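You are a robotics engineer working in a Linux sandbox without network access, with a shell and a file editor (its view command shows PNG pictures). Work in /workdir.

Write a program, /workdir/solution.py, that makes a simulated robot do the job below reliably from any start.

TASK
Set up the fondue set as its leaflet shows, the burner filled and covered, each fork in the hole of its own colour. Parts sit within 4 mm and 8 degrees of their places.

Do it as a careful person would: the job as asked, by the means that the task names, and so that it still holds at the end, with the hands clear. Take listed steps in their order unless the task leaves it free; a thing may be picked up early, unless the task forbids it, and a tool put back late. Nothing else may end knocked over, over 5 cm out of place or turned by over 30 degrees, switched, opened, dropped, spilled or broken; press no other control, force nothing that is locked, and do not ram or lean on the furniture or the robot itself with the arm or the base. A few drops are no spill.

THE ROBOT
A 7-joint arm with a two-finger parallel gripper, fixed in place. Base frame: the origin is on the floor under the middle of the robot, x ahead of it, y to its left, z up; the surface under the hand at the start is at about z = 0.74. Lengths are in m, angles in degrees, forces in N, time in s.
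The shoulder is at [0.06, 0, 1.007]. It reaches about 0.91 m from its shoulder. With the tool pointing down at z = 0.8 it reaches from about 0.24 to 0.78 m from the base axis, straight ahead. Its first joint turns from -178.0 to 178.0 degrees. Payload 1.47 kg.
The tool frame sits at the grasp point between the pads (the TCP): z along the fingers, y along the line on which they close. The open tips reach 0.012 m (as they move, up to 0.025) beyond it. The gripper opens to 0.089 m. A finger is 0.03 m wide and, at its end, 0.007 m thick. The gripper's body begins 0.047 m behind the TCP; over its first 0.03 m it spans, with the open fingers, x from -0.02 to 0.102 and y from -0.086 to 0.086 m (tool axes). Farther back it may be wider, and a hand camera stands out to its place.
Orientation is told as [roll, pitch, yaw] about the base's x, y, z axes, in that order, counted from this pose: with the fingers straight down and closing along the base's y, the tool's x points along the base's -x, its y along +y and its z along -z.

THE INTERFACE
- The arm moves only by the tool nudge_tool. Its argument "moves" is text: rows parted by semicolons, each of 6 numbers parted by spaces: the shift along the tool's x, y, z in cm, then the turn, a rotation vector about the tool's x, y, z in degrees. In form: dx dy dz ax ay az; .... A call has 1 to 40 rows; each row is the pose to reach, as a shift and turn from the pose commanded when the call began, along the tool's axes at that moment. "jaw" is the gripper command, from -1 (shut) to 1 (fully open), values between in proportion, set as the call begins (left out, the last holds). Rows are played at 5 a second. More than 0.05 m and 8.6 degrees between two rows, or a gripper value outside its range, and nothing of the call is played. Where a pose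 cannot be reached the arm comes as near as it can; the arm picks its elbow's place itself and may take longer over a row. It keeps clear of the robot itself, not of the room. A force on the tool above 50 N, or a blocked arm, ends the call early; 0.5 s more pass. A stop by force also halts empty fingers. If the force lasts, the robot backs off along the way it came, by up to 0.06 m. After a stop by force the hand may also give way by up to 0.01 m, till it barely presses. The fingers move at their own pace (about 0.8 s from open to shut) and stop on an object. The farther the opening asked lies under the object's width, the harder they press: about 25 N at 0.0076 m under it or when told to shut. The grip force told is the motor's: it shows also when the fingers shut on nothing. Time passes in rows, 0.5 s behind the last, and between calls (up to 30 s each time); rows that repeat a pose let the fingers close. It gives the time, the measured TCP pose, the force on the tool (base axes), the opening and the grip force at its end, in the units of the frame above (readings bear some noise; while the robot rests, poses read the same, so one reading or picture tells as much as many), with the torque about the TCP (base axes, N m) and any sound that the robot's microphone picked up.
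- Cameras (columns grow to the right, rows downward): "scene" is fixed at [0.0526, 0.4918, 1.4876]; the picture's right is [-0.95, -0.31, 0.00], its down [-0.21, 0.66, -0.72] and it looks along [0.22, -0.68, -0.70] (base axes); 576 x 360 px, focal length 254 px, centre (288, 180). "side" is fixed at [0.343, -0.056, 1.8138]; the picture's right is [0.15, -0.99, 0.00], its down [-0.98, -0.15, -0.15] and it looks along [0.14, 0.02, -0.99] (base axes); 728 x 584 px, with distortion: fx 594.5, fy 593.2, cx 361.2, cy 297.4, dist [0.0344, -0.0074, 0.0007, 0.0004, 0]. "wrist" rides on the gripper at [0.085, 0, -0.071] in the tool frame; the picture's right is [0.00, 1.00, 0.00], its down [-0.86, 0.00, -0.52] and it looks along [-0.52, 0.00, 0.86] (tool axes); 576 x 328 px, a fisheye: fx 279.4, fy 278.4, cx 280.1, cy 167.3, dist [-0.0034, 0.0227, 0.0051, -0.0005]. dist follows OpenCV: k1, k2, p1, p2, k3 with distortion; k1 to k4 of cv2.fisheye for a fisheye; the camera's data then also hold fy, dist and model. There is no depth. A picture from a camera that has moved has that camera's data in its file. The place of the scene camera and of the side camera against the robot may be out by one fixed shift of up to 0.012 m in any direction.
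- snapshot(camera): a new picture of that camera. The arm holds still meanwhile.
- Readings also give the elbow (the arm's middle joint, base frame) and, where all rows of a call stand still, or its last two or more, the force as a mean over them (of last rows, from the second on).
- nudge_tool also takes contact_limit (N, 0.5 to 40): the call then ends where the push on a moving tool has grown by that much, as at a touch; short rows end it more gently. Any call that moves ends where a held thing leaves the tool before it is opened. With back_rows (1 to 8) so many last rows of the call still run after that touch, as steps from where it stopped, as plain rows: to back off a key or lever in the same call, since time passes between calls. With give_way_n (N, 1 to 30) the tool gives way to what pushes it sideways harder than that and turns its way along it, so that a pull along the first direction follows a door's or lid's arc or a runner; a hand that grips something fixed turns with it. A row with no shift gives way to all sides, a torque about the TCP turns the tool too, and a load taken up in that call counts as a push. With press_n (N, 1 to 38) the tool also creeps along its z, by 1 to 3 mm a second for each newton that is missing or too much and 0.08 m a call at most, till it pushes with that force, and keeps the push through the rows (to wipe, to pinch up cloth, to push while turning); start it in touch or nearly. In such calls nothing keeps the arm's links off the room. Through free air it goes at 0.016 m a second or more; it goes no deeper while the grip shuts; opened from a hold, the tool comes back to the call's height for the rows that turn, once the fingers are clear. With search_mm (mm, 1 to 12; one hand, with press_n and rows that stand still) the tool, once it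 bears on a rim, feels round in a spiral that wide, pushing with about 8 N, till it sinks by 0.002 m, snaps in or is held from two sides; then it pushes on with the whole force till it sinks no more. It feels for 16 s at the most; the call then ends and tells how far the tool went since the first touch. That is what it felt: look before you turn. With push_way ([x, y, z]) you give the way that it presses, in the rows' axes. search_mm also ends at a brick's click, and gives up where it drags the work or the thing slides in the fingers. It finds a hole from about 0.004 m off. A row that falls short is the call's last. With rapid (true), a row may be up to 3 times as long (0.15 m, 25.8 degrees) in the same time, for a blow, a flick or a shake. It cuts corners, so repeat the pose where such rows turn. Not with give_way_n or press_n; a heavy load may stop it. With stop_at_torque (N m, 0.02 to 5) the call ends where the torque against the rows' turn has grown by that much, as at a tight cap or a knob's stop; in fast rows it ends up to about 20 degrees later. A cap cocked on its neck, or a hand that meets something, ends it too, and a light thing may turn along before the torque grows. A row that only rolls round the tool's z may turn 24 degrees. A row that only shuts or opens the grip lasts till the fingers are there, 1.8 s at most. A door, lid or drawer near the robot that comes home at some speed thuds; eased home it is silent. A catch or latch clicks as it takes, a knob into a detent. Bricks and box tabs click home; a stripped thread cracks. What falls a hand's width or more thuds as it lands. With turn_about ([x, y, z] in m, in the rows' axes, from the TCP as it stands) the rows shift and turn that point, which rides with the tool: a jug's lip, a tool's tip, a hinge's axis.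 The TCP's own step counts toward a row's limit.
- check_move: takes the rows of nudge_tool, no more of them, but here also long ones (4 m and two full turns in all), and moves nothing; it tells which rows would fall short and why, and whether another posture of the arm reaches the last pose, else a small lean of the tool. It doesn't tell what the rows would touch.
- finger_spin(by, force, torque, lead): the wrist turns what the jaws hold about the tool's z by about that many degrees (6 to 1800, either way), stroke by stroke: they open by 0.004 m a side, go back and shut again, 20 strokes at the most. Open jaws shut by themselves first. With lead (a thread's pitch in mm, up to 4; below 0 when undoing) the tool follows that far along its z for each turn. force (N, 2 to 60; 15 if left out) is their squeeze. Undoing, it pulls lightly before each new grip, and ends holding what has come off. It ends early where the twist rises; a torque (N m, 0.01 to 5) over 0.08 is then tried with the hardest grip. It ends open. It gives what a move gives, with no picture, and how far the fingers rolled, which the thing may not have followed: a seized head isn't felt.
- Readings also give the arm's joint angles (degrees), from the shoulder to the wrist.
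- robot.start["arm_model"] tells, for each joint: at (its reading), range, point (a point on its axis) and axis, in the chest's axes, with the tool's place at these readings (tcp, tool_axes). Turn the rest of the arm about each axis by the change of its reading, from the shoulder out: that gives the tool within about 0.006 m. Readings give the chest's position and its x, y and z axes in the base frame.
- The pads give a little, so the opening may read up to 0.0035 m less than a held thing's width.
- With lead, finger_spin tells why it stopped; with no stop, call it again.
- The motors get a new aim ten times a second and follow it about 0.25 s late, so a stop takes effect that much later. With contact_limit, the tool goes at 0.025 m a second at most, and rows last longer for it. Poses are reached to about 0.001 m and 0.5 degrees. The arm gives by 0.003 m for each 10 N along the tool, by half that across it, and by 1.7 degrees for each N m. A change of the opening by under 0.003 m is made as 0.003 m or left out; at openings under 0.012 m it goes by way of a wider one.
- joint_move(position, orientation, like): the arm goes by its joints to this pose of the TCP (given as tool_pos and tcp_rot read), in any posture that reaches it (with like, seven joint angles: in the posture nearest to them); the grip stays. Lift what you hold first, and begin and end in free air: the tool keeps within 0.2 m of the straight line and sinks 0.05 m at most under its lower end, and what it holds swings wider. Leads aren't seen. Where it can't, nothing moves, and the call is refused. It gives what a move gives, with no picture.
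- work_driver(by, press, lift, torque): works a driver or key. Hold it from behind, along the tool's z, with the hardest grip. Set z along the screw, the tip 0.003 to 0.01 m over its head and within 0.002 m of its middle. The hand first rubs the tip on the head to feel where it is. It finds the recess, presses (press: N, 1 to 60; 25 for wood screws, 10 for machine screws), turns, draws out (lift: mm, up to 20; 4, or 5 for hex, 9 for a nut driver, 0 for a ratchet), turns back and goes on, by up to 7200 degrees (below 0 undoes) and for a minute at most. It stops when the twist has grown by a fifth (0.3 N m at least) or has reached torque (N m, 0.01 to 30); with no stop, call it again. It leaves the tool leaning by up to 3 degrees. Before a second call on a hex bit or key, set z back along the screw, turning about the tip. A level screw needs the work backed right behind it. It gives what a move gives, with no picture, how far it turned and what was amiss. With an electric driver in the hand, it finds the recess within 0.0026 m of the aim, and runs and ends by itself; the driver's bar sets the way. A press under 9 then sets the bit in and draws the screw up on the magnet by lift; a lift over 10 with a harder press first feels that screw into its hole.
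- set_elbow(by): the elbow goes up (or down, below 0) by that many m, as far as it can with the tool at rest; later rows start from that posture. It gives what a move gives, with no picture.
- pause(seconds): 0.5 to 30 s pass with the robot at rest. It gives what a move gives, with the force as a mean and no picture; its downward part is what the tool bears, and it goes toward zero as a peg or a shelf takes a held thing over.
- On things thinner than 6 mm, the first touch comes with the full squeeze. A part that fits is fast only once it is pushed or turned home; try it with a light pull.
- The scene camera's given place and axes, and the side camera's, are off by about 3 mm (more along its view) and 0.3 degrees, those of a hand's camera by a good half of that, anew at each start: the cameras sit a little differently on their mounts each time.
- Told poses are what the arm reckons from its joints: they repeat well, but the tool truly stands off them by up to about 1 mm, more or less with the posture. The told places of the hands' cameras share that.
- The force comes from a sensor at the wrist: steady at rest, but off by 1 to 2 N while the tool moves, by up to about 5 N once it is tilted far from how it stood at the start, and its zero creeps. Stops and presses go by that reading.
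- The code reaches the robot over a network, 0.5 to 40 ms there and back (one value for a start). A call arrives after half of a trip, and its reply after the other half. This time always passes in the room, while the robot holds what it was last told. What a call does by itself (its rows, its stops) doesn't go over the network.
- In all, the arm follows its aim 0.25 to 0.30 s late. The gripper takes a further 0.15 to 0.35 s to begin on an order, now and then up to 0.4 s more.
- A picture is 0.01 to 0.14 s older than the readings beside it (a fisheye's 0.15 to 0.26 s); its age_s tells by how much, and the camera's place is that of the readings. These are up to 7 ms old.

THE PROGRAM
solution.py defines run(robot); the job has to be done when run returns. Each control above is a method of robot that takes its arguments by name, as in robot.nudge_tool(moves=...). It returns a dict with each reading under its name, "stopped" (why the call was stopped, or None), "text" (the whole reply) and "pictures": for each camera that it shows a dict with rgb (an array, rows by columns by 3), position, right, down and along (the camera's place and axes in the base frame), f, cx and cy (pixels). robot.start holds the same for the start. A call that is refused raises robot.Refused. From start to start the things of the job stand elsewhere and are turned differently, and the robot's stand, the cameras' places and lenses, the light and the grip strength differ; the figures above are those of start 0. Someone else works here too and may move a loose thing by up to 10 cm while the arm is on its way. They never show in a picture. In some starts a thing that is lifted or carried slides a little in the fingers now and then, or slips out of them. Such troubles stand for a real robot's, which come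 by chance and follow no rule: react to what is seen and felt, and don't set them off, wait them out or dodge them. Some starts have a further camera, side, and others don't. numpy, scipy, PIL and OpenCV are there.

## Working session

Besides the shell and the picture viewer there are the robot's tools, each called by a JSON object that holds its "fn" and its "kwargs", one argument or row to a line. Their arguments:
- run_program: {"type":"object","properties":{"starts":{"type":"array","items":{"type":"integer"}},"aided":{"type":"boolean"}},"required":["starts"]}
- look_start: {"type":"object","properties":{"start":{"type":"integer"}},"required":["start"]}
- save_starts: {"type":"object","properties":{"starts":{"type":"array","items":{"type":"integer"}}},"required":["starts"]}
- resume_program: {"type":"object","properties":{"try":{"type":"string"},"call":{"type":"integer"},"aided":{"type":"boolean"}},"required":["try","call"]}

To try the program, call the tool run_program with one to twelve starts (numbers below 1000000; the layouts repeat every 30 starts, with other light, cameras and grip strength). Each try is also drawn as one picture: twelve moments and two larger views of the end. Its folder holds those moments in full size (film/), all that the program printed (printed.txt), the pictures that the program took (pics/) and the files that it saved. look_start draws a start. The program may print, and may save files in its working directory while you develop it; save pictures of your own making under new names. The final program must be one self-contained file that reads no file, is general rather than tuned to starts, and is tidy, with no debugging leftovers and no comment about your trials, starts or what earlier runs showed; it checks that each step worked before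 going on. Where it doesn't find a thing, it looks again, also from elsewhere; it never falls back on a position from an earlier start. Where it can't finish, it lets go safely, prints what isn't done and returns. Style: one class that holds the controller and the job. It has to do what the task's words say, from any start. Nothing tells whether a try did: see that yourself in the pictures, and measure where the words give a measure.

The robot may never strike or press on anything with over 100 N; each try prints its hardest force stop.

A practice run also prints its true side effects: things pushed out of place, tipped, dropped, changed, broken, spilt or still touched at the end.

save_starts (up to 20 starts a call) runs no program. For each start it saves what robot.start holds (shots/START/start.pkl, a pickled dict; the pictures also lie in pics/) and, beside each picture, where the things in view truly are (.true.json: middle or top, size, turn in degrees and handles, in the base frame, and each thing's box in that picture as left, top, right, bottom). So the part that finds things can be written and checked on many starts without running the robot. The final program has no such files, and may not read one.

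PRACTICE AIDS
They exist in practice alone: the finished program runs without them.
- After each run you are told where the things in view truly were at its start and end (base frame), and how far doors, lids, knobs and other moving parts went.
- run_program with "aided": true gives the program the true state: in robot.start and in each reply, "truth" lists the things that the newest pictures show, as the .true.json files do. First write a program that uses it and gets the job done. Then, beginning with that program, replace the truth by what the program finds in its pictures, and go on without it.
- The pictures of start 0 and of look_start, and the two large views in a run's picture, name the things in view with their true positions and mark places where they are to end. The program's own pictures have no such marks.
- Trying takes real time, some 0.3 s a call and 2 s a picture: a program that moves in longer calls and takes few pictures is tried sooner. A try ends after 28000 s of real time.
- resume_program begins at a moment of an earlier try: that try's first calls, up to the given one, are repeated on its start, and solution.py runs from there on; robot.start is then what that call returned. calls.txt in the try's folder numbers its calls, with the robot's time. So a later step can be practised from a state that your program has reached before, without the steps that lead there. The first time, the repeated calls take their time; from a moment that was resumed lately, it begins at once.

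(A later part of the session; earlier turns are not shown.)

```bash
cd /workdir; cat src/c_vision.py
```

```text
# ---------------------------------------------------------------- the hand

def finger_tip(width):
    """How far the finger tips stand beyond the TCP: the fingers swing on parallel links."""
    return np.sqrt(0.055 ** 2 - (width / 2 - 0.009) ** 2) - 0.0303


def finger_boxes(width):
    """Fingers and knuckles as boxes (low corner, high corner) in the tool frame."""
    side = np.array([[(-15, 0, -38), (15, 7, 0)], [(-9, 0, -38), (9, 14, -21)],
                     [(-16, 3, -69), (16, 21, -38)], [(-11, 3, -85), (11, 36, -50)]]) / 1000
    side = side + [0, width / 2, finger_tip(width)]
    return np.sort(np.vstack([side, side * [1, -1, 1]]), axis=1)


# ---------------------------------------------------------------- pictures

# How far a thing may be from where it is thought to be: shifts in m, then turns in radians.
LEVEL = (0.004, 0.004, 0, 0, 0, 0.1)
FREE = (0.004, 0.004, 0.004, 0.2, 0.2, 0.1)
STEADY = (0.0006, 0.0006, 0, 0, 0, 0.006)
GRIPPED = (0.0012, 0.0005, 0.001, 0.005, 0.01, 0.01)
SLID = (0.004, 0.0005, 0.004, 0.005, 0.04, 0.006)


def camera_axes(picture):
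    return turn(turn_vector(np.transpose([picture[key] for key in ("right", "down", "along")])))


def make_view(picture, tool, width, mount):
    """A wrist picture, made ready for fitting. Mount is the camera's pose from the TCP, along its told axes."""
    told = frame(tool[:3, 3], camera_axes(picture))
    view = Record(told=told, camera=told @ mount, tool=tool, width=width, dist=[float(k) for k in picture["dist"]],
                  focal=np.float32([picture["f"], picture["fy"]]), centre=np.float32([picture["cx"], picture["cy"]]))
    smooth = cv2.GaussianBlur(np.float32(picture["rgb"]), (0, 0), 0.6)
    view.gx, view.gy = (cv2.Sobel(smooth, cv2.CV_32F, dx, 1 - dx) / 8 for dx in (1, 0))
    xx, yy, xy = ((a * b).sum(-1) for a, b in ((view.gx, view.gx), (view.gy, view.gy), (view.gx, view.gy)))
    faint = 2 * np.percentile(xx + yy, 40) + (0.3 + 0.02 * cv2.GaussianBlur(smooth.mean(-1), (0, 0), 2)) ** 2
    view.edges = np.float32(np.dstack([xx - yy, 2 * xy]) / (xx + yy + faint)[..., None])
    view.frame = np.pad(np.ones(np.subtract(xx.shape, 6), np.float32), 3)
    free = view.frame.copy()
    for box in finger_boxes(width) + [[-0.001], [0.001]]:
        pixels = project(view, carry(tool, grid(*np.linspace(*box, 4).T)))
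        cv2.fillConvexPoly(free, cv2.convexHull(np.int32(pixels)), 0)
    view.soft_edges = np.dstack([cv2.GaussianBlur(view.edges, (0, 0), 1.2), free])
    view.tints = np.dstack([tint_map(smooth), free + free * np.clip((np.median(smooth, -1) - 235) / 15, 0, 1)])
    return view


def riding(view):
    """A view told in the tool's frame, for a thing that the tool holds."""
    return Record(**{**vars(view), "camera": np.linalg.inv(view.tool) @ view.camera, "tool": np.eye(4)})


def tint_map(rgb):
    """Each pixel's tint (see TINTS), balanced on the wood of the board."""
    log = np.log(rgb + 6)
    tints = np.dstack([log[..., 0] - log[..., 1], log[..., 2] - log[..., 1], log.max(-1)])
    wood = (abs(tints[..., 0] - 0.27) < 0.16) & (abs(tints[..., 1] + 0.45) < 0.2) & (tints[..., 2] > 4.5)
    level = np.median(tints[wood], 0) if wood.mean() > 0.03 else [0.24, -0.38, 5.15]
    return np.float32(tints - level + [0.21, -0.34, 0])


def project(view, points):
    """Fisheye pixels of base-frame points."""
    q = inside(view.camera.astype(points.dtype), points)
    r = np.sqrt(q[..., 0] ** 2 + q[..., 1] ** 2) + 1e-9
    a = np.minimum(np.arctan2(r, q[..., 2]), 1.6)
    s, (k1, k2, k3, k4) = a * a, view.dist
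    scale = a * (1 + s * (k1 + s * (k2 + s * (k3 + s * k4)))) / r
    return q[..., :2] * scale[..., None] * view.focal + view.centre


def sample(image, pixels, method=cv2.INTER_LINEAR):
    """Values of an image at any array of pixels; zero outside it."""
    flat = pixels.reshape(-1, 2).astype(np.float32)
    padded = np.pad(flat, ((0, 512 - len(flat) % 512), (0, 0))).reshape(-1, 512, 2)
    values = cv2.remap(image, padded, None, method)
    return values.reshape(-1, *image.shape[2:])[:len(flat)].reshape(pixels.shape[:-1] + image.shape[2:])


def behind_boxes(boxes, points, eye):
    """Which points are hidden from the eye by one of these boxes."""
    way = (eye - points + 1e-9)[:, None]
    a, b = (boxes[:, 0] - points[:, None]) / way, (boxes[:, 1] - points[:, None]) / way
    return (np.maximum(np.minimum(a, b).max(-1), 0) < np.minimum(np.maximum(a, b).min(-1), 1)).any(1)


def behind_shape(shape, pose, points, eye):
    """Which points are hidden from the eye by a thing."""
    points, eye = inside(pose, points), inside(pose, eye)
    x, y, inner, outer, low, high = (shape.tubes + [0, 0, 2e-4, -2e-4, 2e-4, -2e-4]).T
    way = eye - points + 1e-9
    a, b = (low - points[:, 2:]) / way[:, 2:], (high - points[:, 2:]) / way[:, 2:]
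    first, last = np.maximum(np.minimum(a, b), 0), np.minimum(np.maximum(a, b), 1)
    px, py, wx, wy = points[:, :1] - x, points[:, 1:2] - y, way[:, :1], way[:, 1:2]
    nearest = np.minimum(np.maximum(-(px * wx + py * wy) / (wx * wx + wy * wy), first), last)
    r0, r1, least = (np.hypot(px + t * wx, py + t * wy) for t in (first, last, nearest))
    hidden = (first < last) & (least < outer) & (np.maximum(r0, r1) > inner)
    return hidden.any(1) | behind_boxes(shape.boxes + [[3e-4], [-3e-4]], points, eye)


def in_sight(view, points, others):
    """Which points lie in the picture, hidden by neither the fingers nor other things."""
    eye = view.camera[:3, 3]
    seen = sample(view.frame, project(view, points)) > 0.99
    fingers = finger_boxes(view.width) + [[-0.0008], [0.0008]]
    seen &= ~behind_boxes(fingers, inside(view.tool, points), inside(view.tool, eye))
    for other in others:
        if other.shape.height > 0:
            seen &= ~behind_shape(other.shape, other.pose, points, eye)
    return seen


def outline(view, shape, pose, others):
    """A thing's visible edge points (place and direction, in its own frame), and their share of its outline."""
    eye = inside(pose, view.camera[:3, 3])
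    edges = [shape.edges]
    for x, y, radius, low, high in shape.walls:
        far, z = np.hypot(eye[0] - x, eye[1] - y), np.arange(low + 0.001, high - 0.0005, 0.002)
        if far > 0.15 * abs(eye[2] - high) + radius:
            for side in (-1, 1):
                angle = np.degrees(np.arctan2(eye[1] - y, eye[0] - x) + side * np.arccos(radius / far))
                edges.append(np.hstack([polar(radius, angle, z) + [x, y, 0], np.tile(UP, (len(z), 1))]))
    edges = np.vstack(edges)
    edges = edges[~behind_shape(shape, np.eye(4), edges[:, :3], eye)]
    seen = in_sight(view, carry(pose, edges[:, :3]), others)
    return edges[seen], seen.sum() / max(len(seen), 1)


def edge_pixels(view, poses, edges):
    """Pixels of edge points and the edges' unit normals in the picture."""
    pixels = project(view, carry(poses, edges[:, :3]))
    along = project(view, carry(poses, edges[:, :3] + edges[:, 3:] * 1e-4)) - pixels
    return pixels, along[..., ::-1] * np.float32([1, -1]) / (length(along)[..., None] + 1e-9)


def edge_support(values, normals):
    """Up to 1 where the picture has an edge that runs as predicted, down to -1 where one crosses."""
    x, y = normals[..., 0], normals[..., 1]
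    return values[..., 0] * (x * x - y * y) + 2 * values[..., 1] * x * y


def edge_offsets(view, pixels, normals, reach):
    """How far along each normal the nearest clear edge lies (pixels), and how clear it is."""
    steps = np.arange(-reach, reach + 0.1, 0.5)
    spots = pixels[:, None] + normals[:, None] * steps[:, None]
    slope = length(sample(view.gx, spots, cv2.INTER_CUBIC) * normals[:, None, :1]
                   + sample(view.gy, spots, cv2.INTER_CUBIC) * normals[:, None, 1:])
    before, middle, after = slope[:, :-2], slope[:, 1:-1], slope[:, 2:]
    peaks = np.sqrt(middle) * ((middle >= before) & (middle > after)) * np.exp(-(steps[1:-1] / reach) ** 2)
    best = np.arange(len(pixels)), peaks.argmax(1)
    bend = np.minimum(before[best] - 2 * middle[best] + after[best], -1e-6)
    offsets = steps[1:-1][best[1]] + 0.25 * np.clip((before[best] - after[best]) / bend, -1, 1)
    clear = edge_support(sample(view.edges, pixels + normals * offsets[:, None]), normals)
    return offsets, np.clip(clear, 0, 1) * (peaks[best] > 0)


def edge_match(view, poses, edges):
    """How well the picture's edges agree (up to 1) with an outline at each of many poses."""
    pixels, normals = edge_pixels(view, np.float32(poses), np.float32(edges))
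    values = sample(view.soft_edges, pixels)
    return (edge_support(values, normals) * values[..., 2]).sum(1) / (values[..., 2].sum(1) + 3)


def paint_match(view, shape, poses, seen=None):
    """How well the colours agree (0 to 1) on and beside a thing, and the share of its spots in sight."""
    values = sample(view.tints, project(view, carry(poses, shape.spots.astype(poses.dtype))))
    excess = np.maximum(shape.tints[..., 0] - values[..., :3], values[..., :3] - shape.tints[..., 1])
    match = np.exp(-np.maximum(excess, 0) ** 2 @ np.float32([0.05, 0.06, 0.2]) ** -2)
    match = np.maximum(match, (values[..., 3] - 1) * shape.shiny)
    seen = np.minimum(values[..., 3], 1) if seen is None else seen
    on, beside = ((((match * seen) @ spots) + 0.25) / (seen @ spots + 0.5) for spots in (shape.own, 1 - shape.own))
    return on, 1 - 0.3 * beside, seen @ shape.own / shape.own.sum()


def nearness(view, points):
    """How much a view counts for things at these places."""
    return np.minimum(0.3 / length(points - view.camera[:3, 3]), 1.5) ** 3


def rate(shape, poses, views, others, outlines=None):
    """A quick score for each of many poses: from the paint alone, or also from each view's outline."""
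    poses = np.float32(poses)
    tops, total, weight = middle(shape, poses, 1.7), np.zeros(len(poses)), np.zeros(len(poses))
    for i, view in enumerate(views):
        live = np.flatnonzero((weight < 1) | (total > (0.08 if outlines else 0.2) * weight))
        if shape.radius < 0.1 and len(poses) > 2000:
            live = live[sample(view.frame, project(view, tops[live])) > 0.5]
            for rack in (other for other in others if other.shape is RACK):
                live = live[~behind_shape(RACK, rack.pose, tops[live], view.camera[:3, 3])]
        for some in np.array_split(live, len(live) // 4000 + 1):
            score, contrast, share = paint_match(view, shape, poses[some])
            if outlines:
                score = score * contrast * (0.15 + edge_match(view, poses[some], outlines[i]))
            share = share ** 2 * nearness(view, tops[some])
            total[some] += score * share
            weight[some] += share
    return total / (weight + 0.15)


def quality(shape, pose, views, others, tinted=True):
    """How well the views' edges, and colours if tinted, bear out a pose (0 to 1); and how many good views there are."""
    total = weight = 0
    for view in views:
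        edges, share = outline(view, shape, pose, others)
        if share > 0.15:
            offsets, clear = edge_offsets(view, *edge_pixels(view, pose, edges), 2.5)
            paint = paint_match(view, shape, pose, in_sight(view, carry(pose, shape.spots), others))[0] if tinted else 1
            share *= nearness(view, middle(shape, pose))
            total += share * paint * np.mean(clear * np.exp(-(offsets / 1.5) ** 2))
            weight += share
    return total / (weight + 0.1), weight


def gaps_to(others, shape, pose):
    """How far each point of a thing's skin is from the others."""
    points = carry(pose, shape.skin)
    gaps = [np.maximum(distance(other, points), 0 if shape.slender and other.shape.holed else -1) for other in others]
    return np.min(gaps or [np.zeros(len(points))], 0)


def footing(shape, pose, others):
    """How believably a thing rests on the others (0 to 1): it doesn't sink into them, float or topple."""
    gaps = gaps_to(others, shape, pose)
    props = (shape.skin[gaps < gaps.min() + 0.004] - shape.balance) @ pose[:2, :3].T
    steady = (props @ polar(1, np.arange(0, 360, 30))[:, :2].T).max(0).min() > -0.004
    return np.exp(-(max(gaps.min() - 0.005, -0.002 - gaps.min(), 0) / 0.004) ** 2) * (1 if steady else 0.8)


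def adjust(shape, views, others, model, spread, reaches=(5, 4, 3, 2.5, 2, 2)):
    """The values, expected within their spread, for which model(values, view) puts a thing's outline on the edges."""
    x = np.zeros(len(spread))
    probes = np.vstack([x, 1e-3 * np.eye(len(x))])
    for reach in reaches:
        stiffness, pull = np.eye(len(x)), -x
        for view in views:
            poses = model((x + probes) * spread, view)
            edges, share = outline(view, shape, poses[0], others)
            if share > 0.1:
                pixels, normals = edge_pixels(view, poses[0], edges)
                offsets, clear = edge_offsets(view, pixels, normals, reach)
                slopes = ((project(view, carry(poses[1:], edges[:, :3])) - pixels) * normals).sum(-1) * 1e3
                weighted = slopes * clear ** 2 / (1 + (offsets / (0.3 * reach)) ** 2) * 100 / (len(edges) + 100)
                stiffness, pull = stiffness + weighted @ slopes.T, pull + weighted @ offsets
        x = x + np.linalg.solve(stiffness, pull)
    return x * spread


def moved(shape, pose, steps):
    """A thing's pose after steps (shift, turn about its middle); round things keep their spin."""
    swing, axis = steps[..., 3:], pose[..., :3, 2]
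    if not shape.period:
        swing = swing - axis * (swing * axis).sum(-1, keepdims=True)
    return stepped(pose, np.concatenate([steps[..., :3], swing], -1), middle(shape, pose))


def fit(shape, pose, views, others, spread):
    """A thing's pose refined on the views' edges, free to step by about the spread."""
    return moved(shape, pose, adjust(shape, views, others, lambda steps, _: moved(shape, pose, steps), np.array(spread)))


def freedom(pose):
    """The spread for a thing at rest: one that stands or lies level will not lean."""
    return LEVEL if abs(wrap(lean(pose), 90)) < 2 else FREE


def sparse_outlines(shape, pose, views, others):
    return [edges[::len(edges) // 60 + 1] for edges in (outline(view, shape, pose, others)[0] for view in views)]


def best_step(score, spread, stride, seed=0):
    """The best scoring step within three times the spread, by a narrowing random search."""
    random, steps, bounds = np.random.default_rng(seed), np.zeros((1, 6)), 3 * np.array(spread)
    for size in (1.5, 1.1, 0.8, 0.55, 0.35, 0.2):
        tries = steps[np.arange(1000) % len(steps)] + random.normal(size=(1000, 6)) * size * stride
        steps = np.vstack([steps, np.clip(tries, -bounds, bounds)])
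        steps = steps[np.argsort(-score(steps))[:25]]
    return steps[0]


def wander(shape, pose, views, others, spread):
    """The best rated pose around a first guess."""
    outlines = sparse_outlines(shape, pose, views, others)
    step = best_step(lambda steps: rate(shape, moved(shape, pose, steps), views, others, outlines),
                     spread, np.minimum(spread, np.repeat([1, 0.007 / shape.radius], 3)))
    return moved(shape, pose, step)


def fit_at_rest(shape, pose, views, others, spread):
    """A fit that doesn't float: the thing is let down along the line of sight until it touches the others."""
    pose = fit(shape, pose, views, others, spread)
    gap, sight = gaps_to(others, shape, pose).min(), middle(shape, pose) - views[0].camera[:3, 3]
    if spread[2] and 0.001 < gap < 0.015:
        pose = fit(shape, frame(sight * gap / abs(sight[2])) @ pose, views, others, LEVEL)
    return pose


def settle(shape, pose, views, others, likely, possible):
    """The best fit near a guess, and its quality: within the likely spread, unless the wider one fits clearly better."""
    near = fit_at_rest(shape, pose, views, others, likely)
    far = fit_at_rest(shape, wander(shape, pose, views, others, possible), views, others, possible)
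    near_mark, far_mark = (quality(shape, p, views, others)[0] * footing(shape, p, others) for p in (near, far))
    apart = length(carry(near, shape.skin) - carry(far, shape.skin)).max()
    return (far, far_mark) if far_mark > near_mark * (1.08 if apart > 0.002 else 1.3) else (near, near_mark)


def in_grip(shape, pose, views):
    """A held thing's pose in the tool's frame, from the pose it had: it may have slid between the pads or drooped."""
    pads, droop = np.array([0, 0, 0.01]), np.array([0, 0, 0, 0.5 * abs(middle(shape, pose)[1]), 0, 0])
    outlines, spread = sparse_outlines(shape, pose, views, []), SLID + droop

    def chance(steps):
        return 1 - 0.006 * length(steps / spread) ** 2

    def score(steps):
        return chance(steps) * sum(edge_match(v, stepped(pose, steps, pads), edges) for v, edges in zip(views, outlines))

    steps = np.array([np.zeros(6)] + [best_step(score, spread, 0.8 * spread, seed) for seed in range(4)])
    fits = [fit(shape, start, views, [], GRIPPED + droop) for start in stepped(pose, steps, pads)]
    marks = chance(steps) * [quality(shape, found, views, [], tinted=False)[0] for found in fits]
    marks[0] *= 1.06
    return fits[marks.argmax()]


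def best_views(shape, pose, views, others):
    """The views in the order of how well they show a thing; of equals, the newest first."""
    return sorted(views[::-1], key=lambda view: -outline(view, shape, pose, others)[1] * nearness(view, pose[:3, 3]))


def search(shape, poses, views, others, count):
    """The likeliest places of a thing among many guesses, as (pose, quality), best first."""
    scores = rate(shape, poses, views, others)
    poses = poses[scores >= 0.6 * scores.max(initial=0)]
    scores, found, fallen = np.zeros(len(poses)), [], lean(poses) > 45
    for some, edges in ((~fallen, shape.rims), (fallen, shape.flanks)):
        scores[some] = rate(shape, poses[some], views, others, [edges] * len(views))
    while len(found) < count and scores.max(initial=0) > 0.08:
        guess = frame(poses[scores.argmax(), :3, 3], turn(turn_vector(poses[scores.argmax(), :3, :3])))
        scores[length(middle(shape, poses) - middle(shape, guess)) < min(shape.radius, 0.025)] = 0
        best = best_views(shape, guess, views, others)[:5]
        found.append(settle(shape, wander(shape, guess, best, others, LEVEL), best, others, freedom(guess), FREE))
    return sorted(found, key=lambda item: -item[1])
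```

```bash
cd /workdir; cat src/d_plan.py
```

```text
# ---------------------------------------------------------------- reach and clearance

BODY = np.array([[(-22, -55, -100), (22, 55, -50)], [(-40, -40, -200), (40, 40, -75)],
                 [(30, -20, -125), (70, 20, -85)], [(66, -22, -110), (106, 22, -50)]]) / 1000
EYE = np.array([0.085, 0, -0.071])
AMPLE = 0.03


def hand_points(width):
    """Points on the faces of the hand, in the tool frame; the parts behind the fingers get a wider berth."""
    points = []
    for i, box in enumerate([*finger_boxes(width), *BODY]):
        berth, spacing = (0.006, 0.022) if i >= 8 else (0.002, 0.013) if i % 4 > 1 else (0, 0.0065)
        low, high = box[0] - berth, box[1] + berth
        lattice = grid(*(np.linspace(a, b, int(np.ceil((b - a) / spacing - 0.2)) + 1) for a, b in zip(low, high)))
        points.append(lattice[(np.isclose(lattice, low) | np.isclose(lattice, high)).any(1)])
    return np.vstack(points)


def clearance(poses, points, things, ample=AMPLE):
    """For each pose, the least distance from the points that ride on it to the things, up to ample."""
    flat, gaps = np.float32(poses).reshape(-1, 4, 4), []
    bounds = [carry(thing.pose, thing.shape.skin) for thing in things]
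    for some in np.array_split(flat, len(flat) // 400 + 1):
        world = carry(some, np.float32(points))
        low, high = world.min(1, initial=9), world.max(1, initial=-9)
        gap = np.full(world.shape[:2], ample, np.float32)
        for thing, corners in zip(things, bounds):
            a, b = corners.min(0) - ample, corners.max(0) + ample
            rows = np.flatnonzero(((high > a) & (low < b)).all(1))
            i, j = np.nonzero(((world[rows] > a) & (world[rows] < b)).all(-1))
            gap[rows[i], j] = np.minimum(gap[rows[i], j], distance(thing, world[rows[i], j]))
        gaps.append(gap.min(1))
    return np.concatenate(gaps).reshape(poses.shape[:-2])


def bearing(poses):
    """The direction from the shoulder to these poses, in degrees."""
    return np.degrees(np.arctan2(poses[..., 1, 3], poses[..., 0, 3] - 0.06))


def arm_pose(arm, joints):
    """For rows of joint angles (radians): the tool's pose, and a point on each joint's axis and its direction."""
    link, pivots, axes = frame(np.zeros((len(joints), 3))), [], []
    for pivot, axis, angle in zip(arm.pivots, arm.axes, (joints - arm.rest).T):
        pivots.append(link[:, :3, :3] @ pivot + link[:, :3, 3])
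        axes.append(link[:, :3, :3] @ axis)
        link = link @ frame(pivot, turn(np.outer(angle, axis))) @ frame(-pivot)
    return link @ arm.tool, np.stack(pivots, 1), np.stack(axes, 1)


def posture(arm, poses, things=(), easy=True):
    """Joint angles (degrees) for tool poses with the elbow up, and whether each is in (easy) reach and clear of things."""
    goals = poses.reshape(-1, 4, 4)
    joints = np.tile([0, 0.5, 0, 1.7, 0, 1.2, 0], (len(goals), 1))
    joints[:, 0] = np.radians(bearing(goals))
    joints[:, 6] = np.radians(wrap(bearing(goals) - heading(goals[:, :3, :3] @ DOWN) + 180))
    live = np.arange(len(goals))
    for _ in range(20):
        tools, pivots, axes = arm_pose(arm, joints[live])
        miss = np.hstack([goals[live, :3, 3] - tools[:, :3, 3],
                          0.3 * turn_vector(goals[live, :3, :3] @ tools[:, :3, :3].transpose(0, 2, 1))])
        slopes = np.concatenate([np.cross(axes, tools[:, None, :3, 3] - pivots), 0.3 * axes], -1)
        slopes[:, 2] = 0
        step = (slopes @ np.linalg.solve(slopes.transpose(0, 2, 1) @ slopes + 1e-4 * np.eye(6), miss[..., None]))[..., 0]
        joints[live] += step * np.minimum(1, 0.4 / (abs(step).max(1, keepdims=True) + 1e-9))
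        live = live[length(miss) > 0.001]
        if not len(live):
            break
    _, pivots, axes = arm_pose(arm, joints)
    joints = wrap(np.degrees(joints))
    stretch, twist, roll = (0.641, 105, 160) if easy else (0.646, 125, 173)
    fine = (length(pivots[:, 4] - pivots[:, 0]) < stretch) & (joints[:, 3] < 165) & (abs(joints[:, 4]) < twist)
    fine &= (joints[:, 5] > 12) & (joints[:, 5] < 160) & (abs(joints[:, 6]) < roll)
    fine[live] = False
    links = np.stack([pivots[:, 4] - back * axes[:, 4] for back in (0, 0.06, 0.12, 0.18, 0.24)]
                     + [pivots[:, 6], pivots[:, 6] - 0.09 * axes[:, 6]], 1)
    for thing in things:
        fine &= distance(thing, links).min(1) > 0.07
    return joints.reshape(poses.shape[:-2] + (7,)), fine.reshape(poses.shape[:-2])


def between(start, goal, step=0.025, twist=0.0, ease=1.0, split=1):
    """Poses from start to goal, turning about the vertical by about twist degrees; one row may take split of them."""
    change = goal[:3, :3] @ start[:3, :3].T
    twist += wrap(heading(change) - twist)
    swing, shift = turn_vector(spin(-twist) @ change), goal[:3, 3] - start[:3, 3]
    turning = (abs(twist) + np.degrees(length(swing))) * max(ease, 1 / ease)
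    t = np.linspace(0, 1, split * int(max(length(shift) / step, turning / 7.5) + 1) + 1)
    s = t ** ease if ease >= 1 else 1 - (1 - t) ** (1 / ease)
    return frame(start[:3, 3] + np.outer(t, shift), spin(s * twist) @ turn(np.outer(s, swing)) @ start[:3, :3])


def tracks(start, goal, twist):
    """Ways from start to goal, two poses to a row: straight, turning evenly, late or early; then bent toward the robot."""
    straight = [between(start, goal, 0.025, twist, ease, 2) for ease in (1, 2, 0.5)]
    yield from straight
    halfway = straight[0][len(straight[0]) // 2]
    for bend in (0.1, 0.2):
        via = frame(polar(-bend, bearing(halfway))) @ halfway
        yield np.concatenate([between(start, via, 0.025, twist / 2, split=2), between(via, goal, 0.025, twist / 2, split=2)[1:]])


def cheapest_levels(costs, climb):
    """For costs by step and level: a level for each step, changing by climb at most, that costs least in all."""
    totals = costs.copy()
    for step in range(1, len(costs)):
        totals[step] += minimum_filter1d(totals[step - 1], 2 * climb + 1)
    levels = [totals[-1].argmin()]
    for row in totals[-2::-1]:
        low = max(levels[0] - climb, 0)
        levels.insert(0, low + row[low:levels[0] + climb + 1].argmin())
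    return levels


def over(thing, pose, tools):
    """Tool poses just clear of a thing that has this pose, from which the open fingers slide straight to these grips."""
    ways = UP - tools[..., :3, 1] * tools[..., 2:3, 1]
    tops = ((carry(pose, thing.shape.skin) - tools[..., None, :3, 3]) * ways[..., None, :]).sum(-1).max(-1)
    return frame(ways * (tops[..., None] + 0.037)) @ tools


def hidden(point, tools, things):
    """Whether things stand between a point and the camera, for each of these tool poses."""
    eyes = tools[:, :3, :3] @ EYE + tools[:, :3, 3]
    return sum(behind_shape(thing.shape, thing.pose, eyes, point) for thing in things) > np.zeros(len(tools))


# ---------------------------------------------------------------- the leaflet's steps

def top_grips(width, top, tips, rim):
    """Grips from above (tool poses in a part's frame) and their costs."""
    rows = grid(np.arange(0, 360, 15), [0, 10, -10, 20, -20, 30, -30, 42, -42, 55, -55], tips, sorted({rim, -rim}))
    azimuth, pitch, tip, radius = rows.T
    overlap = np.minimum(top - tip, 24)
    rotation = spin(azimuth - 90) @ DOWN @ spin(pitch, [0, 1, 0])
    pad = polar(radius, azimuth, tip + overlap / 2) + polar(0.005 * pitch * abs(pitch) * bool(rim), azimuth + 90)
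    ahead = overlap / 2000 * np.cos(np.radians(pitch)) - finger_tip(width / 1000)
    return (frame(pad / 1000 + rotation[:, :, 2] * ahead[:, None], rotation),
            0.07 * abs(pitch) + 0.003 * pitch ** 2 + 8 * abs(tip - tips[0]) / (top - tips[0]))


def side_grips(width, heights):
    """Grips for a rod that lies with its x axis up: the fingers reach just short of what it lies on."""
    azimuth, pitch, height = grid([90, 270], [55, -55, 70, -70, 90, -90], heights).T
    rotation = spin(azimuth - 90) @ DOWN @ spin(pitch, [0, 1, 0])
    sine, cosine = abs(np.sin(np.radians(pitch))), np.cos(np.radians(pitch))
    ahead = (width / 2 - 2.2 - 15 * cosine) / sine / 1000 - finger_tip(width / 1000)
    return (frame(np.outer(height, UP) / 1000 + rotation[:, :, 2] * ahead[:, None], rotation),
            20 + 0.1 * abs(abs(pitch) - 75) + 0.1 * abs(height - heights[0]))


def make_part(name, shape, on, seat, depth, slack, width, top, tips, rim=0, sides=(0,), openings=(20, 10), period=15,
              lowest=-7):
    """A part to be set up, with sizes in mm.

    It goes on the part named on: its foot at the seat's x and y from that part and the seat's z above the
    board. It sinks in by depth and may be let go slack short of that; the hand feels for the seat down to
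    lowest above it. Period is the turn that leaves it as good. It is gripped at its width, on its axis or at
    the radius rim, from its top down to one of tips (a rod also at one of the heights sides, and best on
    one of its twelve flats), with the fingers open by one of openings more.
    """
    grips, costs = top_grips(width, top, tips, rim)
    if shape.slender:
        costs += 5 * np.cos(6 * np.arctan2(grips[:, 1, 1], grips[:, 0, 1])) ** 2
        grips, costs = map(np.concatenate, zip((grips, costs), side_grips(width, sides)))
    return Record(name=name, shape=shape, on=on, seat=np.array(seat) / 1000, depth=depth / 1000, slack=slack / 1000,
                  lowest=lowest / 1000, width=width / 1000, openings=(width + np.array(openings)) / 1000,
                  period=period, grips=grips, grip_costs=costs, chosen=0, pose=None, origin=None, since=0,
                  sure=False, placed=False)


def make_parts():
    """The parts in the order of the leaflet; of the forks, those that stand farthest from the rack go first."""
    parts = [make_part("burner cup", CUP, "plate", (0, 0, 9), 4.5, 2.2, 49.5, 24, (7, 10, 14)),
             make_part("fuel gel", GEL, "burner cup", (0, 0, 13), 21, 7, 41, 30, (17.5, 20, 22)),
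             make_part("collar", COLLAR, "burner cup", (0, 0, 25.7), 18, 3, 57.3, 25, (4, 8, 13)),
             make_part("snuffer", SNUFFER, "collar", (0, 0, 45.3), 6, 2.5, 15.5, 24, (10.5, 13, 16))]
    parts += [make_part(f"leg {i + 1}", LEG, "plate", socket + [0, 0, 10], 11, 4, 16.8, 89, (62, 50),
                        sides=(58, 45, 72))
              for i, socket in enumerate(SOCKETS[[0, 2, 1]])]
    parts += [make_part("pot ring", RING, "plate", (0, 0, 99), 12, 4.5, 16, 11.6, (1.8, 3.5), rim=54, period=120),
              make_part("pot", POT, "pot ring", (0, 0, 104), 8, 4.8, 4.4, 67, (42, 48, 52), rim=55.2, openings=(20, 28, 12),
                        period=180),
              make_part("fork ring", FORK_RING, "pot", (0, 0, 164), 8, 3.8, 37, 27, (13.5, 16, 18), openings=(6.5,),
                        period=360, lowest=2)]
    for i in (3, 4, 2, 5, 1, 0):
        parts.append(make_part(COLOURS[i] + " fork", fork_shape(COLOURS[i]), "fork ring", HOLES[i] + [0, 0, 117],
                               68, 8, 14.3, 131, (104, 92), sides=(100, 88, 114), openings=(14, 9), period=180))
    return parts
```

```bash
cd /workdir; head -c 28000 src/e_job.py
```

```text
# ---------------------------------------------------------------- the job

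TABLE_Z = 0.74
FOUND = 0.4

# Where to look for an overview: x and y from the plate, distance, the hand's yaw and its outward tilt.
SURVEY = [(0, 0, 0.30, 180, 20), (0, 0, 0.28, 90, 0), (0.11, 0.29, 0.34, 130, 20), (0.09, 0.27, 0.34, 220, 20),
          (0, 0, 0.28, 270, 0), (0.13, -0.11, 0.34, 250, 15), (0, 0, 0.28, 180, -10),
          (-0.03, -0.23, 0.30, 180, 10), (0.13, -0.26, 0.34, 100, 15)]

# Where to try a part in turn, in mm along and across the pads; at no offset it is measured first.
FEELING = [(0, 0), (0, 0), (2.5, 0), (-2.5, 0), (0, 2), (0, -2), (5, 0), (-5, 0), (0, 0),
           (2.5, 2), (-2.5, -2), (2.5, -2), (-2.5, 2), (7.5, 0), (-7.5, 0)]


class FondueJob:
    """The controller and the job. A step that goes wrong raises RuntimeError, and its part is tried again."""

    def __init__(self, robot):
        start, model = robot.start, robot.start["arm_model"]
        chest = frame(start["chest position"], np.transpose(start["chest axes"]))
        axes = np.array(model["axis"]) @ chest[:3, :3].T
        self.robot = robot
        self.arm = Record(rest=np.radians(model["at"]), pivots=carry(chest, np.array(model["point"])),
                          axes=axes / length(axes)[:, None],
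                          tool=chest @ frame(model["tcp"], np.transpose(model["tool_axes"])))
        self.parts = {part.name: part for part in make_parts()}
        self.plate = Record(shape=PLATE, pose=None)
        self.ground, self.furniture, self.views = [self.plate], [], []
        self.held, self.in_hand, self.shots = None, None, 0
        self.read(start)
        self.aim, self.trust = self.tool, 0
        picture = start["pictures"]["wrist"]
        self.mount = frame((picture["position"] - self.tool[:3, 3]) @ camera_axes(picture))

    # ------------------------------------------------------------ moving

    def read(self, reply):
        rotation = Rotation.from_euler("xyz", reply["tcp_rot"], degrees=True).as_matrix() @ DOWN
        self.tool, self.width, self.joints = frame(reply["tool_pos"], rotation), reply["width"], reply["joint angles"]
        self.load = -reply["ft_force"][2]
        if self.held:
            self.held.pose = self.tool @ self.in_hand
        return reply

    def play(self, poses, **options):
        """Moves the tool through poses in one call; tells why that stopped early, if it did."""
        steps = np.linalg.inv(self.aim) @ np.array(poses)
        rows = np.hstack([100 * steps[:, :3, 3], np.degrees(turn_vector(steps[:, :3, :3]))])
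        moves = "; ".join(" ".join(f"{value:.4f}" for value in row) for row in rows)
        stopped = self.read(self.robot.nudge_tool(moves=moves, **options))["stopped"]
        miss = np.r_[self.tool[:3, 3] - poses[-1][:3, 3], turn_vector(self.tool[:3, :3] @ poses[-1][:3, :3].T)]
        self.trust = 0 if stopped or length(miss[:3]) > 0.003 or length(miss[3:]) > 0.03 else min(self.trust + 1, 5)
        self.aim = stepped(poses[-1], miss / max(self.trust, 1), poses[-1][:3, 3])
        if self.held and (self.width < 0.6 * self.held.width or "left" in (stopped or "")):
            self.held = None
            raise RuntimeError("it slipped out of the fingers")
        return stopped

    def follow(self, poses):
        """Moves through free air along poses, the first of which is where the tool is."""
        for some in np.array_split(poses[1:], (len(poses) + 19) // 21):
            stopped = self.play(some)
            if stopped:
                raise RuntimeError(f"a move was {stopped}")

    def move(self, goal, step=0.025):
        self.follow(between(self.aim, goal, step=step))

    def feel(self, goal):
        """Moves slowly straight to a goal, but only up to a touch; tells how far from it the tool stopped."""
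        far = length(goal[:3, 3] - self.tool[:3, 3])
        self.play(between(self.aim, goal, step=max(0.001, far / 38))[1:], contact_limit=4)
        return length(goal[:3, 3] - self.tool[:3, 3])

    def set_jaw(self, width):
        for _ in range(3):
            self.play([self.aim] * 3, jaw=float(np.clip(width / 0.0445 - 1, -1, 1)))
            if not width or abs(self.width - width) < 0.003:
                break

    def things(self, *but):
        """All that is known to stand on the table."""
        things = [*self.ground, *self.furniture, *self.parts.values()]
        return [thing for thing in things if thing.pose is not None and not any(thing is b for b in but)]

    def route(self, goal):
        """A low, clear way to a goal; to and from its ends the tool goes vertically."""
        things, points = self.things(self.held), hand_points(self.width)
        things.append(Record(shape=BOARD, pose=raised(self.plate.pose, 0.018)))
        if self.held:
            points = np.vstack([points, carry(self.in_hand, self.held.shape.skin)])
        twist = bearing(goal) - bearing(self.tool) - posture(self.arm, goal)[0][6] + self.joints[6]
        heights, best = np.arange(0, 0.3, 0.012), (0.001, None)
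        for track in tracks(self.aim, goal, twist):
            poses = raised(track[:, None], heights)
            reached = posture(self.arm, poses, things, easy=False)[1]
            reached[:6, 0] = True
            gaps = clearance(poses, points, things, 0.02) * reached
            costs = np.where(gaps > 0.002, 4e4 * (0.02 - gaps) ** 2 + 10 * heights, 1e6)
            for climb in (1, 3):
                chosen = range(len(poses)), cheapest_levels(costs, climb)
                if gaps[chosen].min() / climb > best[0]:
                    best = gaps[chosen].min() / climb, poses[chosen][::2 if gaps[chosen].min() / climb > 0.012 else 1]
            if best[0] > 0.012:
                break
        if best[1] is None:
            raise RuntimeError("there is no clear way")
        return best[1]

    def travel(self, goal):
        stretch = self.route(goal)
        if stretch[0, 2, 3] > self.tool[2, 3] + 0.001:
            self.move(stretch[0], step=0.015)
        self.follow(stretch)
        if stretch[-1, 2, 3] > goal[2, 3] + 0.001:
            self.move(goal, step=0.02)

    # ------------------------------------------------------------ seeing

    def look(self):
        self.play([self.aim] * 2)
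        picture = self.robot.snapshot(camera="wrist")["pictures"]["wrist"]
        view = make_view(picture, self.tool, self.width, self.mount)
        if not self.held:
            self.views, self.shots = [*self.views[-9:], view], self.shots + 1
        return view

    def views_of(self, part):
        """Those of the last ten pictures that were taken since a part last moved."""
        return self.views[max(len(self.views) - (self.shots - part.since), 0):]

    def viewpoint(self, point, far, yaw, tilt):
        """A tool pose that shows a point clear of the fingers, as near as can be to the yaw and outward tilt asked."""
        yaws, tilts, fars = grid(yaw + np.arange(-180, 180, 20), tilt + np.array([0, 10, 20, 30]), [far, far + 0.06]).T
        rotations = spin(tilts, polar(1, bearing(frame(point)) - 90)) @ spin(yaws) @ DOWN
        sights = EYE + np.outer(fars, [-0.36, 0, 0.933])
        tools = frame(point - (rotations @ sights[..., None])[..., 0], rotations)
        costs = abs(yaws - yaw) + 1.5 * (tilts - tilt) + 800 * (fars - far)
        costs += 150 * hidden(point + 0.015 * UP, tools, [t for t in self.things() if distance(t, point, True) > 0.01])
        fine = posture(self.arm, tools, self.things())[1] & (clearance(tools, hand_points(self.width), self.things()) > 0.02)
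        if not fine.any():
            raise RuntimeError("there is no place to look from")
        return tools[fine][costs[fine].argmin()]

    def look_at(self, point, far, yaw, tilt=0):
        self.travel(self.viewpoint(point, far, yaw, tilt))
        return self.look()

    def find_plate(self):
        """Finds the base plate, which stands fast on the board, from high above."""
        for y in (0.05, -0.25, 0.35):
            goal = self.viewpoint(np.array([0.6, y, TABLE_Z]), 0.46, 180, 20)
            turned = Rotation.from_matrix(goal[:3, :3] @ DOWN).as_euler("xyz", degrees=True)
            self.read(self.robot.joint_move(position=goal[:3, 3].tolist(), orientation=turned.tolist(),
                                            like=posture(self.arm, goal)[0].tolist()))
            self.aim = self.tool
            spots = grid(np.arange(0.35, 0.85, 0.008), np.arange(y - 0.4, y + 0.4, 0.008), [TABLE_Z + 0.012])
            guesses = frame(spots[:, None], spin(np.arange(-60, 60, 15))).reshape(-1, 4, 4)
            for pose, mark in search(PLATE, guesses, [self.look()], [], 1):
                if mark > FOUND:
                    self.plate.pose = frame([*pose[:2, 3], TABLE_Z + 0.012], spin(wrap(heading(pose), 120)))
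                    return
        raise LookupError("the base plate was not found")

    def calibrate(self):
        """Finds how the camera really sits on the hand, from the plate as seen from several sides."""
        plate, origin = self.plate.pose, np.zeros(3)

        def as_seen(x, view):
            camera = view.told @ self.mount @ stepped(np.eye(4), x[:, 6:], origin)
            return view.camera @ np.linalg.inv(camera) @ stepped(plate, x[:, :6], plate[:3, 3])

        views = [view for view in self.views if length(view.camera[:3, 3] - plate[:3, 3]) < 0.42]
        spread = np.array([0.004, 0.004, 0.0005, 0, 0, 0.02] + [0.002] * 3 + [0.004] * 3)
        x = adjust(PLATE, views, [], as_seen, spread, (8, 8, 6, 6, 5, 4, 4, 3, 3, 2.5, 2, 2))
        self.mount, self.plate.pose = self.mount @ stepped(np.eye(4), x[6:], origin), stepped(plate, x[:6], plate[:3, 3])
        for view in self.views:
            view.camera = view.told @ self.mount

    def on_board(self, x, y, z=0.0):
        return carry(self.plate.pose, np.array([[x, y, z]]))[0]

    def survey(self):
        """Looks the whole board over and finds all that stands on it."""
        self.find_plate()
        for x, y, far, yaw, tilt in SURVEY:
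            self.look_at(self.on_board(x, y, 0.008), far, yaw, tilt)
        self.calibrate()
        self.ground += [Record(shape=BOARD, pose=self.plate.pose), Record(shape=TABLE, pose=raised(self.plate.pose, -0.012))]
        spots = grid(np.arange(0.17, 0.36, 0.006), np.arange(-0.3, 0.3, 0.006), [-0.007])
        guesses = self.plate.pose @ frame(spots[:, None], spin(np.arange(-10, 11, 2)) @ spin(30, [0, 1, 0]))
        self.furniture = [Record(shape=LEAFLET, pose=pose)
                          for pose, mark in search(LEAFLET, guesses.reshape(-1, 4, 4), self.views, [], 2)[:1]]
        for shape, word in ((RACK, " fork"), (HOLDER, "leg ")):
            group = [part for part in self.parts.values() if word in part.name]
            for part in group:
                self.find(part, bar=0.5)
            for part in group:
                self.locate(part)
            centre = np.mean([part.pose[:3, 3] for part in group], 0)
            self.furniture.append(Record(shape=shape, pose=frame(centre, self.plate.pose[:3, :3])))
        for name in ("pot", "fork ring", "pot ring", "fuel gel", "collar", "snuffer", "burner cup"):
            self.find(self.parts[name])

    def guesses(self, part, span):
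        """Poses in which a part could rest: around its last place or, without a span, anywhere near the board."""
        shape, others, board = part.shape, self.things(part), self.plate.pose[2, 3]
        centre = middle(shape, part.pose) if span else self.on_board(0.03, 0)
        low, high = (np.r_[centre[:2] + side * np.array([span or 0.32, span or 0.5]), board - 0.013] for side in (-1, 1))
        if shape.slender and part.pose is None:
            return frame(grid(*(np.arange(a, b, 0.003) for a, b in zip(low[:2], high[:2])), [board + 0.003]))
        tilts = np.vstack([AXIS] + [polar(angle, np.arange(0, 360, 45)) for angle in (7, 14, 21, 28) if not shape.slender])
        families = turn(np.radians(tilts)) @ spin(np.arange(0, shape.period or 1, 15))[:, None]
        stride = 2 if shape.radius < 0.04 else 3
        if part.origin is None:
            poses = resting(shape, families, self.ground, low, high + 0.04 * UP, stride)
            for other in others:
                poses = poses[distance(other, middle(shape, poses, 0.8), filled=True) > 0.002]
            return poses
        families = list(families)
        if not shape.period:
            leans = spin(np.array([90, 84, 96, 78, 102, 70, 110, 60, 120, 48, 132]), [0, 1, 0])
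            families += list(spin(np.arange(0, 360, 12))[:, None] @ leans)
        poses = resting(shape, families, others, low, high + 0.09 * UP, stride)
        on_top = resting(shape, families, others, self.on_board(-0.09, -0.09, 0.07), self.on_board(0.09, 0.09, 0.2), stride)
        return np.concatenate([poses, on_top[middle(shape, on_top)[:, 2] > board + 0.1]])

    def find(self, part, span=None, bar=FOUND):
        """Searches for a part in the pictures taken since it last moved."""
        views, others = self.views_of(part), self.things(part)
        found = search(part.shape, self.guesses(part, span), views, others, 2 if part.shape.period else 5)
        if span:
            found.append(settle(part.shape, part.pose, views, others, STEADY, FREE))
        if part.origin is not None:
            found += [settle(part.shape, pose, views, others, LEVEL, FREE) for pose in (part.origin, self.seat(part)[0])]
        pose, mark = max(found, key=lambda item: item[1], default=(None, 0))
        part.sure = mark > bar
        if part.sure:
            part.pose = pose
        return part.sure

    def locate(self, part):
        """Makes sure of a part's place, looking again from other sides until it is found."""
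        if part.sure:
            return
        if part.pose is not None:
            for yaw, far in ((180, 0.28), (90, 0.28), (270, 0.34)):
                self.look_at(middle(part.shape, part.pose), far, yaw)
                if self.find(part, 0.14):
                    return
        elif self.find(part):
            return
        for x, y, yaw in [(0.13, -0.27, 90), (-0.08, -0.25, 150), (-0.08, -0.05, 230), (0.16, -0.04, 250),
                          (0.16, 0.25, 180), (-0.06, 0.25, 180), (0.05, -0.2, 60)]:
            self.look_at(self.on_board(x, y, 0.01), 0.27, yaw)
            if self.find(part):
                return
        raise LookupError(f"{part.name}: it was not found")

    def look_around(self, aim):
        """Takes a picture, refines the part aimed at, and finds anew the loose parts that are not where they were."""
        view = self.look()
        for part in sorted(self.parts.values(), key=lambda part: part is not aim):
            if part.placed or not part.sure:
                continue
            others, spread = self.things(part), freedom(part.pose)
            mark, weight = quality(part.shape, part.pose, [view], others, tinted=False)
            if weight > 0.5 and (mark < 0.35 or part is aim):
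                pose = fit(part.shape, part.pose, [view], others, LEVEL)
                if quality(part.shape, pose, [view], others, tinted=False)[0] < 0.35:
                    part.since = self.shots - 1
                    self.find(part, 0.12)
                elif part is aim:
                    earlier = best_views(part.shape, pose, self.views_of(part)[:-1], others)
                    views = [view, *earlier[:0 if spread is LEVEL else 3]]
                    part.pose = settle(part.shape, pose, views, others, spread, spread)[0]

    # ------------------------------------------------------------ planning a grip

    def seat(self, part, pull=0.0007):
        """The poses in which a part is set up: on its support as that really stands, pulled toward the plate's axis."""
        under, plate = self.parts.get(part.on, self.plate).pose, self.plate.pose
        off = plate[:2, 3] - under[:2, 3]
        centre = under[:2, 3] + off * pull / max(length(off), pull)
        position = np.r_[centre, plate[2, 3]] + spin(heading(under)) @ part.seat
        return frame(position, spin(heading(plate) + np.arange(0, 360, part.period)))

    def judge(self, part, tools, opening, rise, own=()):
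        """A cost for working at each of these tool poses with the fingers at an opening; infinite where it can't be done."""
        things, costs = self.things(part), np.full(len(tools), np.inf)
        joints, fine = posture(self.arm, tools, things)
        fine &= clearance(tools, hand_points(part.width), self.ground, 0.002) > 0.001
        fine[fine] &= posture(self.arm, raised(tools[fine], rise), easy=False)[1]
        if own:
            fine[fine] &= clearance(tools[fine], hand_points(opening), own, 0.002) > 0.0008
        things = self.things(part, *self.ground)
        gaps = np.minimum(*(clearance(tools[fine], hand_points(w), things, 0.012) for w in (opening, part.width)))
        costs[fine] = np.where(gaps > 0.001, (0.012 - gaps) ** 2 * 1e5, np.inf)
        return costs + 0.04 * lean(tools[:, :3, :3] @ DOWN) + (joints[:, 6] / 130) ** 4 + 0.004 * abs(joints[:, 6]), joints

    def grip_options(self, part, pose):
        """The ways to take a part that has this pose, as rows of cost, grip number, opening and the wrist's roll."""
        tools = pose @ part.grips
        usable = np.flatnonzero(lean(tools[:, :3, :3] @ DOWN) < 58)
        usable = usable[posture(self.arm, over(part, pose, tools[usable]), easy=False)[1]]
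        blind = hidden(middle(part.shape, pose, 1.8), raised(tools[usable], 0.04), self.things(part))
        cramped = ~posture(self.arm, raised(tools[usable], 0.14), easy=False)[1]
        handicaps, options = part.grip_costs[usable] + 4 * blind + 3 * cramped, []
        for extra, opening in enumerate([*part.openings, part.width + 0.006]):
            costs, joints = self.judge(part, tools[usable], opening, max(part.depth + 0.02, 0.06), [part])
            costs += handicaps + 3 * extra + 0.003 * abs(joints[:, 6] - self.joints[6])
            options += [(cost, i, opening, roll) for cost, i, roll in zip(costs, usable, joints[:, 6]) if cost < np.inf]
        return sorted(options)

    def choose_grip(self, part):
        """The best grip (tool pose in the part's frame, opening) that serves both to take a part and to set it up."""
        poses = [part.pose]
        if lean(part.pose) > 45:
            part.period = part.shape.period or 15
            if part.shape is LEG:
                poses.append(part.pose @ frame(UP * LEG.height, DOWN))
        seats, best = raised(self.seat(part), part.slack), (np.inf,)
        for pose in poses:
            if part.period == 15:
                level = np.degrees(np.arctan2(pose[2, 1], pose[2, 0])) if lean(pose) > 2 else -heading(pose)
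                pose = pose @ frame(rotation=spin(level))
            options = self.grip_options(part, pose)
            for first in range(0, len(options), 24):
                costs, indices, openings, rolls = np.transpose(options[first:first + 24])
                if costs[0] + 2 > best[0]:
                    break
                ends = seats @ part.grips[np.int32(indices), None]
                extra, joints = self.judge(part, ends.reshape(-1, 4, 4), part.openings[-1], part.depth + 0.02)
                extra = extra.reshape(len(costs), -1) + 0.005 * abs(joints[:, 6].reshape(len(costs), -1) - rolls[:, None])
                totals = costs + extra.min(1)
                if totals.min() < best[0]:
                    best = totals.min(), pose, int(indices[totals.argmin()]), openings[totals.argmin()]
        if best[0] == np.inf:
            raise RuntimeError("there is no room to grip it")
        _, part.pose, part.chosen, opening = best
        return part.grips[part.chosen], opening

    def choose_seat(self, part):
        """Of the poses in which the held part is set up, the handiest."""
        seats = self.seat(part)
        costs, joints = self.judge(part, raised(seats, part.slack) @ np.linalg.inv(self.in_hand), part.openings[-1],
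                                   part.depth + 0.02)
        if costs.min() == np.inf:
            raise RuntimeError("it sits too badly in the fingers")
        return seats[(costs + 0.02 * abs(joints[:, 6] - self.joints[6])).argmin()]

    # ------------------------------------------------------------ the steps

    def approach(self, part):
        """Brings the open hand just over a part, following it if it is moved; gives the grip."""
        for _ in range(5):
            self.locate(part)
            grip, opening = self.choose_grip(part)
            planned = middle(part.shape, part.pose)
            if abs(self.width - opening) > 0.002:
                self.set_jaw(opening)
            high = raised(over(part, part.pose, part.pose @ grip), np.array([0.06, 0.03, 0]))
            self.travel(high[posture(self.arm, high, easy=False)[1].argmax()])
            for near in (False, True):
                if near:
                    self.move(over(part, part.pose, part.pose @ grip), step=0.01)
                self.look_around(part)
                room = clearance(part.pose @ grip, hand_points(opening), self.things(part, *self.ground))
                if not part.sure or length(middle(part.shape, part.pose) - planned) > 0.006 or room < 0:
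                    break
            else:
                return grip
        raise RuntimeError("it does not stay where it was seen")

    def pick(self, part):
        grip = self.approach(part)
        tool = part.pose @ grip
        self.move(over(part, part.pose, tool))
        if self.feel(tool) > 0.0025:
            raise RuntimeError("the fingers met something")
        opening = self.width
        self.set_jaw(0)
        if not -0.003 < self.width - part.width < (0.007 if part.shape is POT else 0.003):
            self.set_jaw(opening)
            raise RuntimeError("the grip missed")
        part.origin, self.held, self.in_hand = part.pose, part, np.linalg.inv(grip)
        self.move(raised(self.aim, 0.016), step=0.006)

    def plain_spot(self, part):
        """A tool pose nearby from which the held part shows against bare wood or table."""
        points = carry(self.in_hand, part.shape.skin)
        sights = points[::len(points) // 10 + 1] - EYE
        rays = EYE + np.multiply.outer(np.arange(0.1, 0.6, 0.02), sights / length(sights)[:, None]).reshape(-1, 3)
        far, angle = grid([0.06, 0.1, 0.14, 0.18], np.arange(0, 360, 20)).T
        tools, things = frame(polar(far, angle, 0.015)) @ self.aim, self.things(part, *self.ground[1:])
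        room = clearance(tools, np.vstack([points, hand_points(self.width)]), things, 0.02)
        scores = clearance(tools, rays, things, 0.02) + 3 * room - 0.03 * far + posture(self.arm, tools, things)[1]
        return tools[scores.argmax()]

    def gauge(self, part, doubt):
        """Measures where the held part's support stands and how the part sits in the fingers, twice if in doubt."""
        view, under = self.look(), self.parts.get(part.on, self.plate)
        if part.shape is POT and self.load < 2.5:
            self.held = None
            raise RuntimeError("it no longer hangs in the fingers")
        pose, others = in_grip(part.shape, self.in_hand, [riding(view)]), self.things(under)
        if quality(under.shape, under.pose, [view], others)[1] > 0.8:
            under.pose = fit(under.shape, under.pose, [view], others, STEADY)
            if under is not self.plate and quality(under.shape, under.pose, [view], others, tinted=False)[0] < 0.3:
                under.pose = settle(under.shape, under.pose, [view], others, STEADY, LEVEL)[0]
        if doubt or length(((self.tool @ pose) - part.pose)[:2, 3]) > 0.0025:
            self.travel(self.plain_spot(part))
            pose = in_grip(part.shape, self.in_hand, [riding(view), riding(self.look())])
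        self.in_hand, part.pose = pose, self.tool @ pose

    def place(self, part, target):
        """Carries the held part over the pose that target() tells, and feels it in."""
        hover = part.depth + 0.017
        self.travel(raised(target(), hover) @ np.linalg.inv(self.in_hand))
        for attempt, (along, across) in enumerate(np.array(FEELING) / 1000):
            if not (along or across):
                self.gauge(part, doubt=attempt > 0)
                aim = target() @ np.linalg.inv(self.in_hand)
                if length(raised(aim, hover)[:3, 3] - self.tool[:3, 3]) > 0.025:
                    self.travel(raised(aim, hover))
            goal = frame(along * np.cross(aim[:3, 1], UP) + across * aim[:3, 1]) @ aim
            self.move(raised(goal, hover), step=0.01)
            self.move(raised(goal, part.depth + 0.006), step=0.004)
            self.feel(raised(goal, part.lowest))
            short = self.tool[2, 3] - goal[2, 3]
            if -0.006 < short < part.slack:
                self.move(raised(goal, short + 0.0003))
                return
            self.move(raised(goal, hover), step=0.01)
        raise RuntimeError("it does not go in")

    def centre(self, part):
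        """With a part seated and still held, draws it and its support to the plate's axis if they stand off it."""
        shift = (self.seat(part, pull=1) - self.seat(part))[0, :3, 3]
        if length(shift) > 0.001 and not part.shape.slender:
            under = self.parts[part.on]
            self.move(frame(shift) @ self.aim, step=0.001)
            under.pose = frame(shift) @ under.pose

    def let_go(self):
        """Opens the fingers and draws them up clear of the part."""
        part, self.held = self.held, None
        self.set_jaw(part.openings[-1])
        top = carry(part.pose, part.shape.skin)[:, 2].max()
        self.move(raised(self.aim, top + 0.04 - self.tool[2, 3]), step=0.008)
        part.since, part.sure = self.shots, False

    def check(self, part, tolerance):
        """Looks whether a part sits in its seat, from a second side if the first leaves doubt."""
        seats = self.seat(part, pull=0.0007 if part.shape.slender else 1)
        seat = seats[abs(wrap(heading(seats) - heading(part.pose))).argmin()]
        high = raised(self.aim, np.array([0.05, 0.025]))
        for stop in high[posture(self.arm, high)[1]][:1]:
            self.move(stop)
        views, others = [self.look()], self.things(part)
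        for _ in range(2):
            pose = settle(part.shape, seat, views, others, LEVEL, LEVEL)[0]
            mark = quality(part.shape, pose, views, others, tinted=False)[0]
            if mark > 0.35 and length(pose[:3, 3] - seat[:3, 3]) < tolerance and abs(wrap(heading(pose) - heading(seat))) < 5:
                part.pose, part.placed = pose, True
                return
            if len(views) == 1:
                views.append(self.look_at(middle(part.shape, seat), 0.22, 180 + 70 * np.sign(self.joints[6])))
        raise RuntimeError("it does not sit in its place")

    def recover(self, part):
        """After a step went wrong: puts back what is held, and draws the hand up."""
        if self.held:
            try:
                self.place(part, lambda: part.origin)
            except RuntimeError as trouble:
                print(f"{part.name}: while putting it back, {trouble}")
                for _ in range(8):
                    if not self.held or self.feel(raised(self.aim, -0.04)) > 0.002:
                        break
        if self.held:
            self.let_go()
        self.set_jaw(max(self.width, part.openings[-1]))
        if clearance(self.tool, hand_points(self.width), self.things()) < 0.025:
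            self.play(between(self.aim, raised(self.aim, 0.05), 0.01)[1:])
        part.since, part.sure = self.shots, False

    def set_up(self, part):
        for attempt in range(6):
            try:
                self.pick(part)
                self.place(part, lambda: self.choose_seat(part))
                self.centre(part)
                self.let_go()
                self.check(part, 0.0027 if attempt < 3 else 0.0036)
                
```

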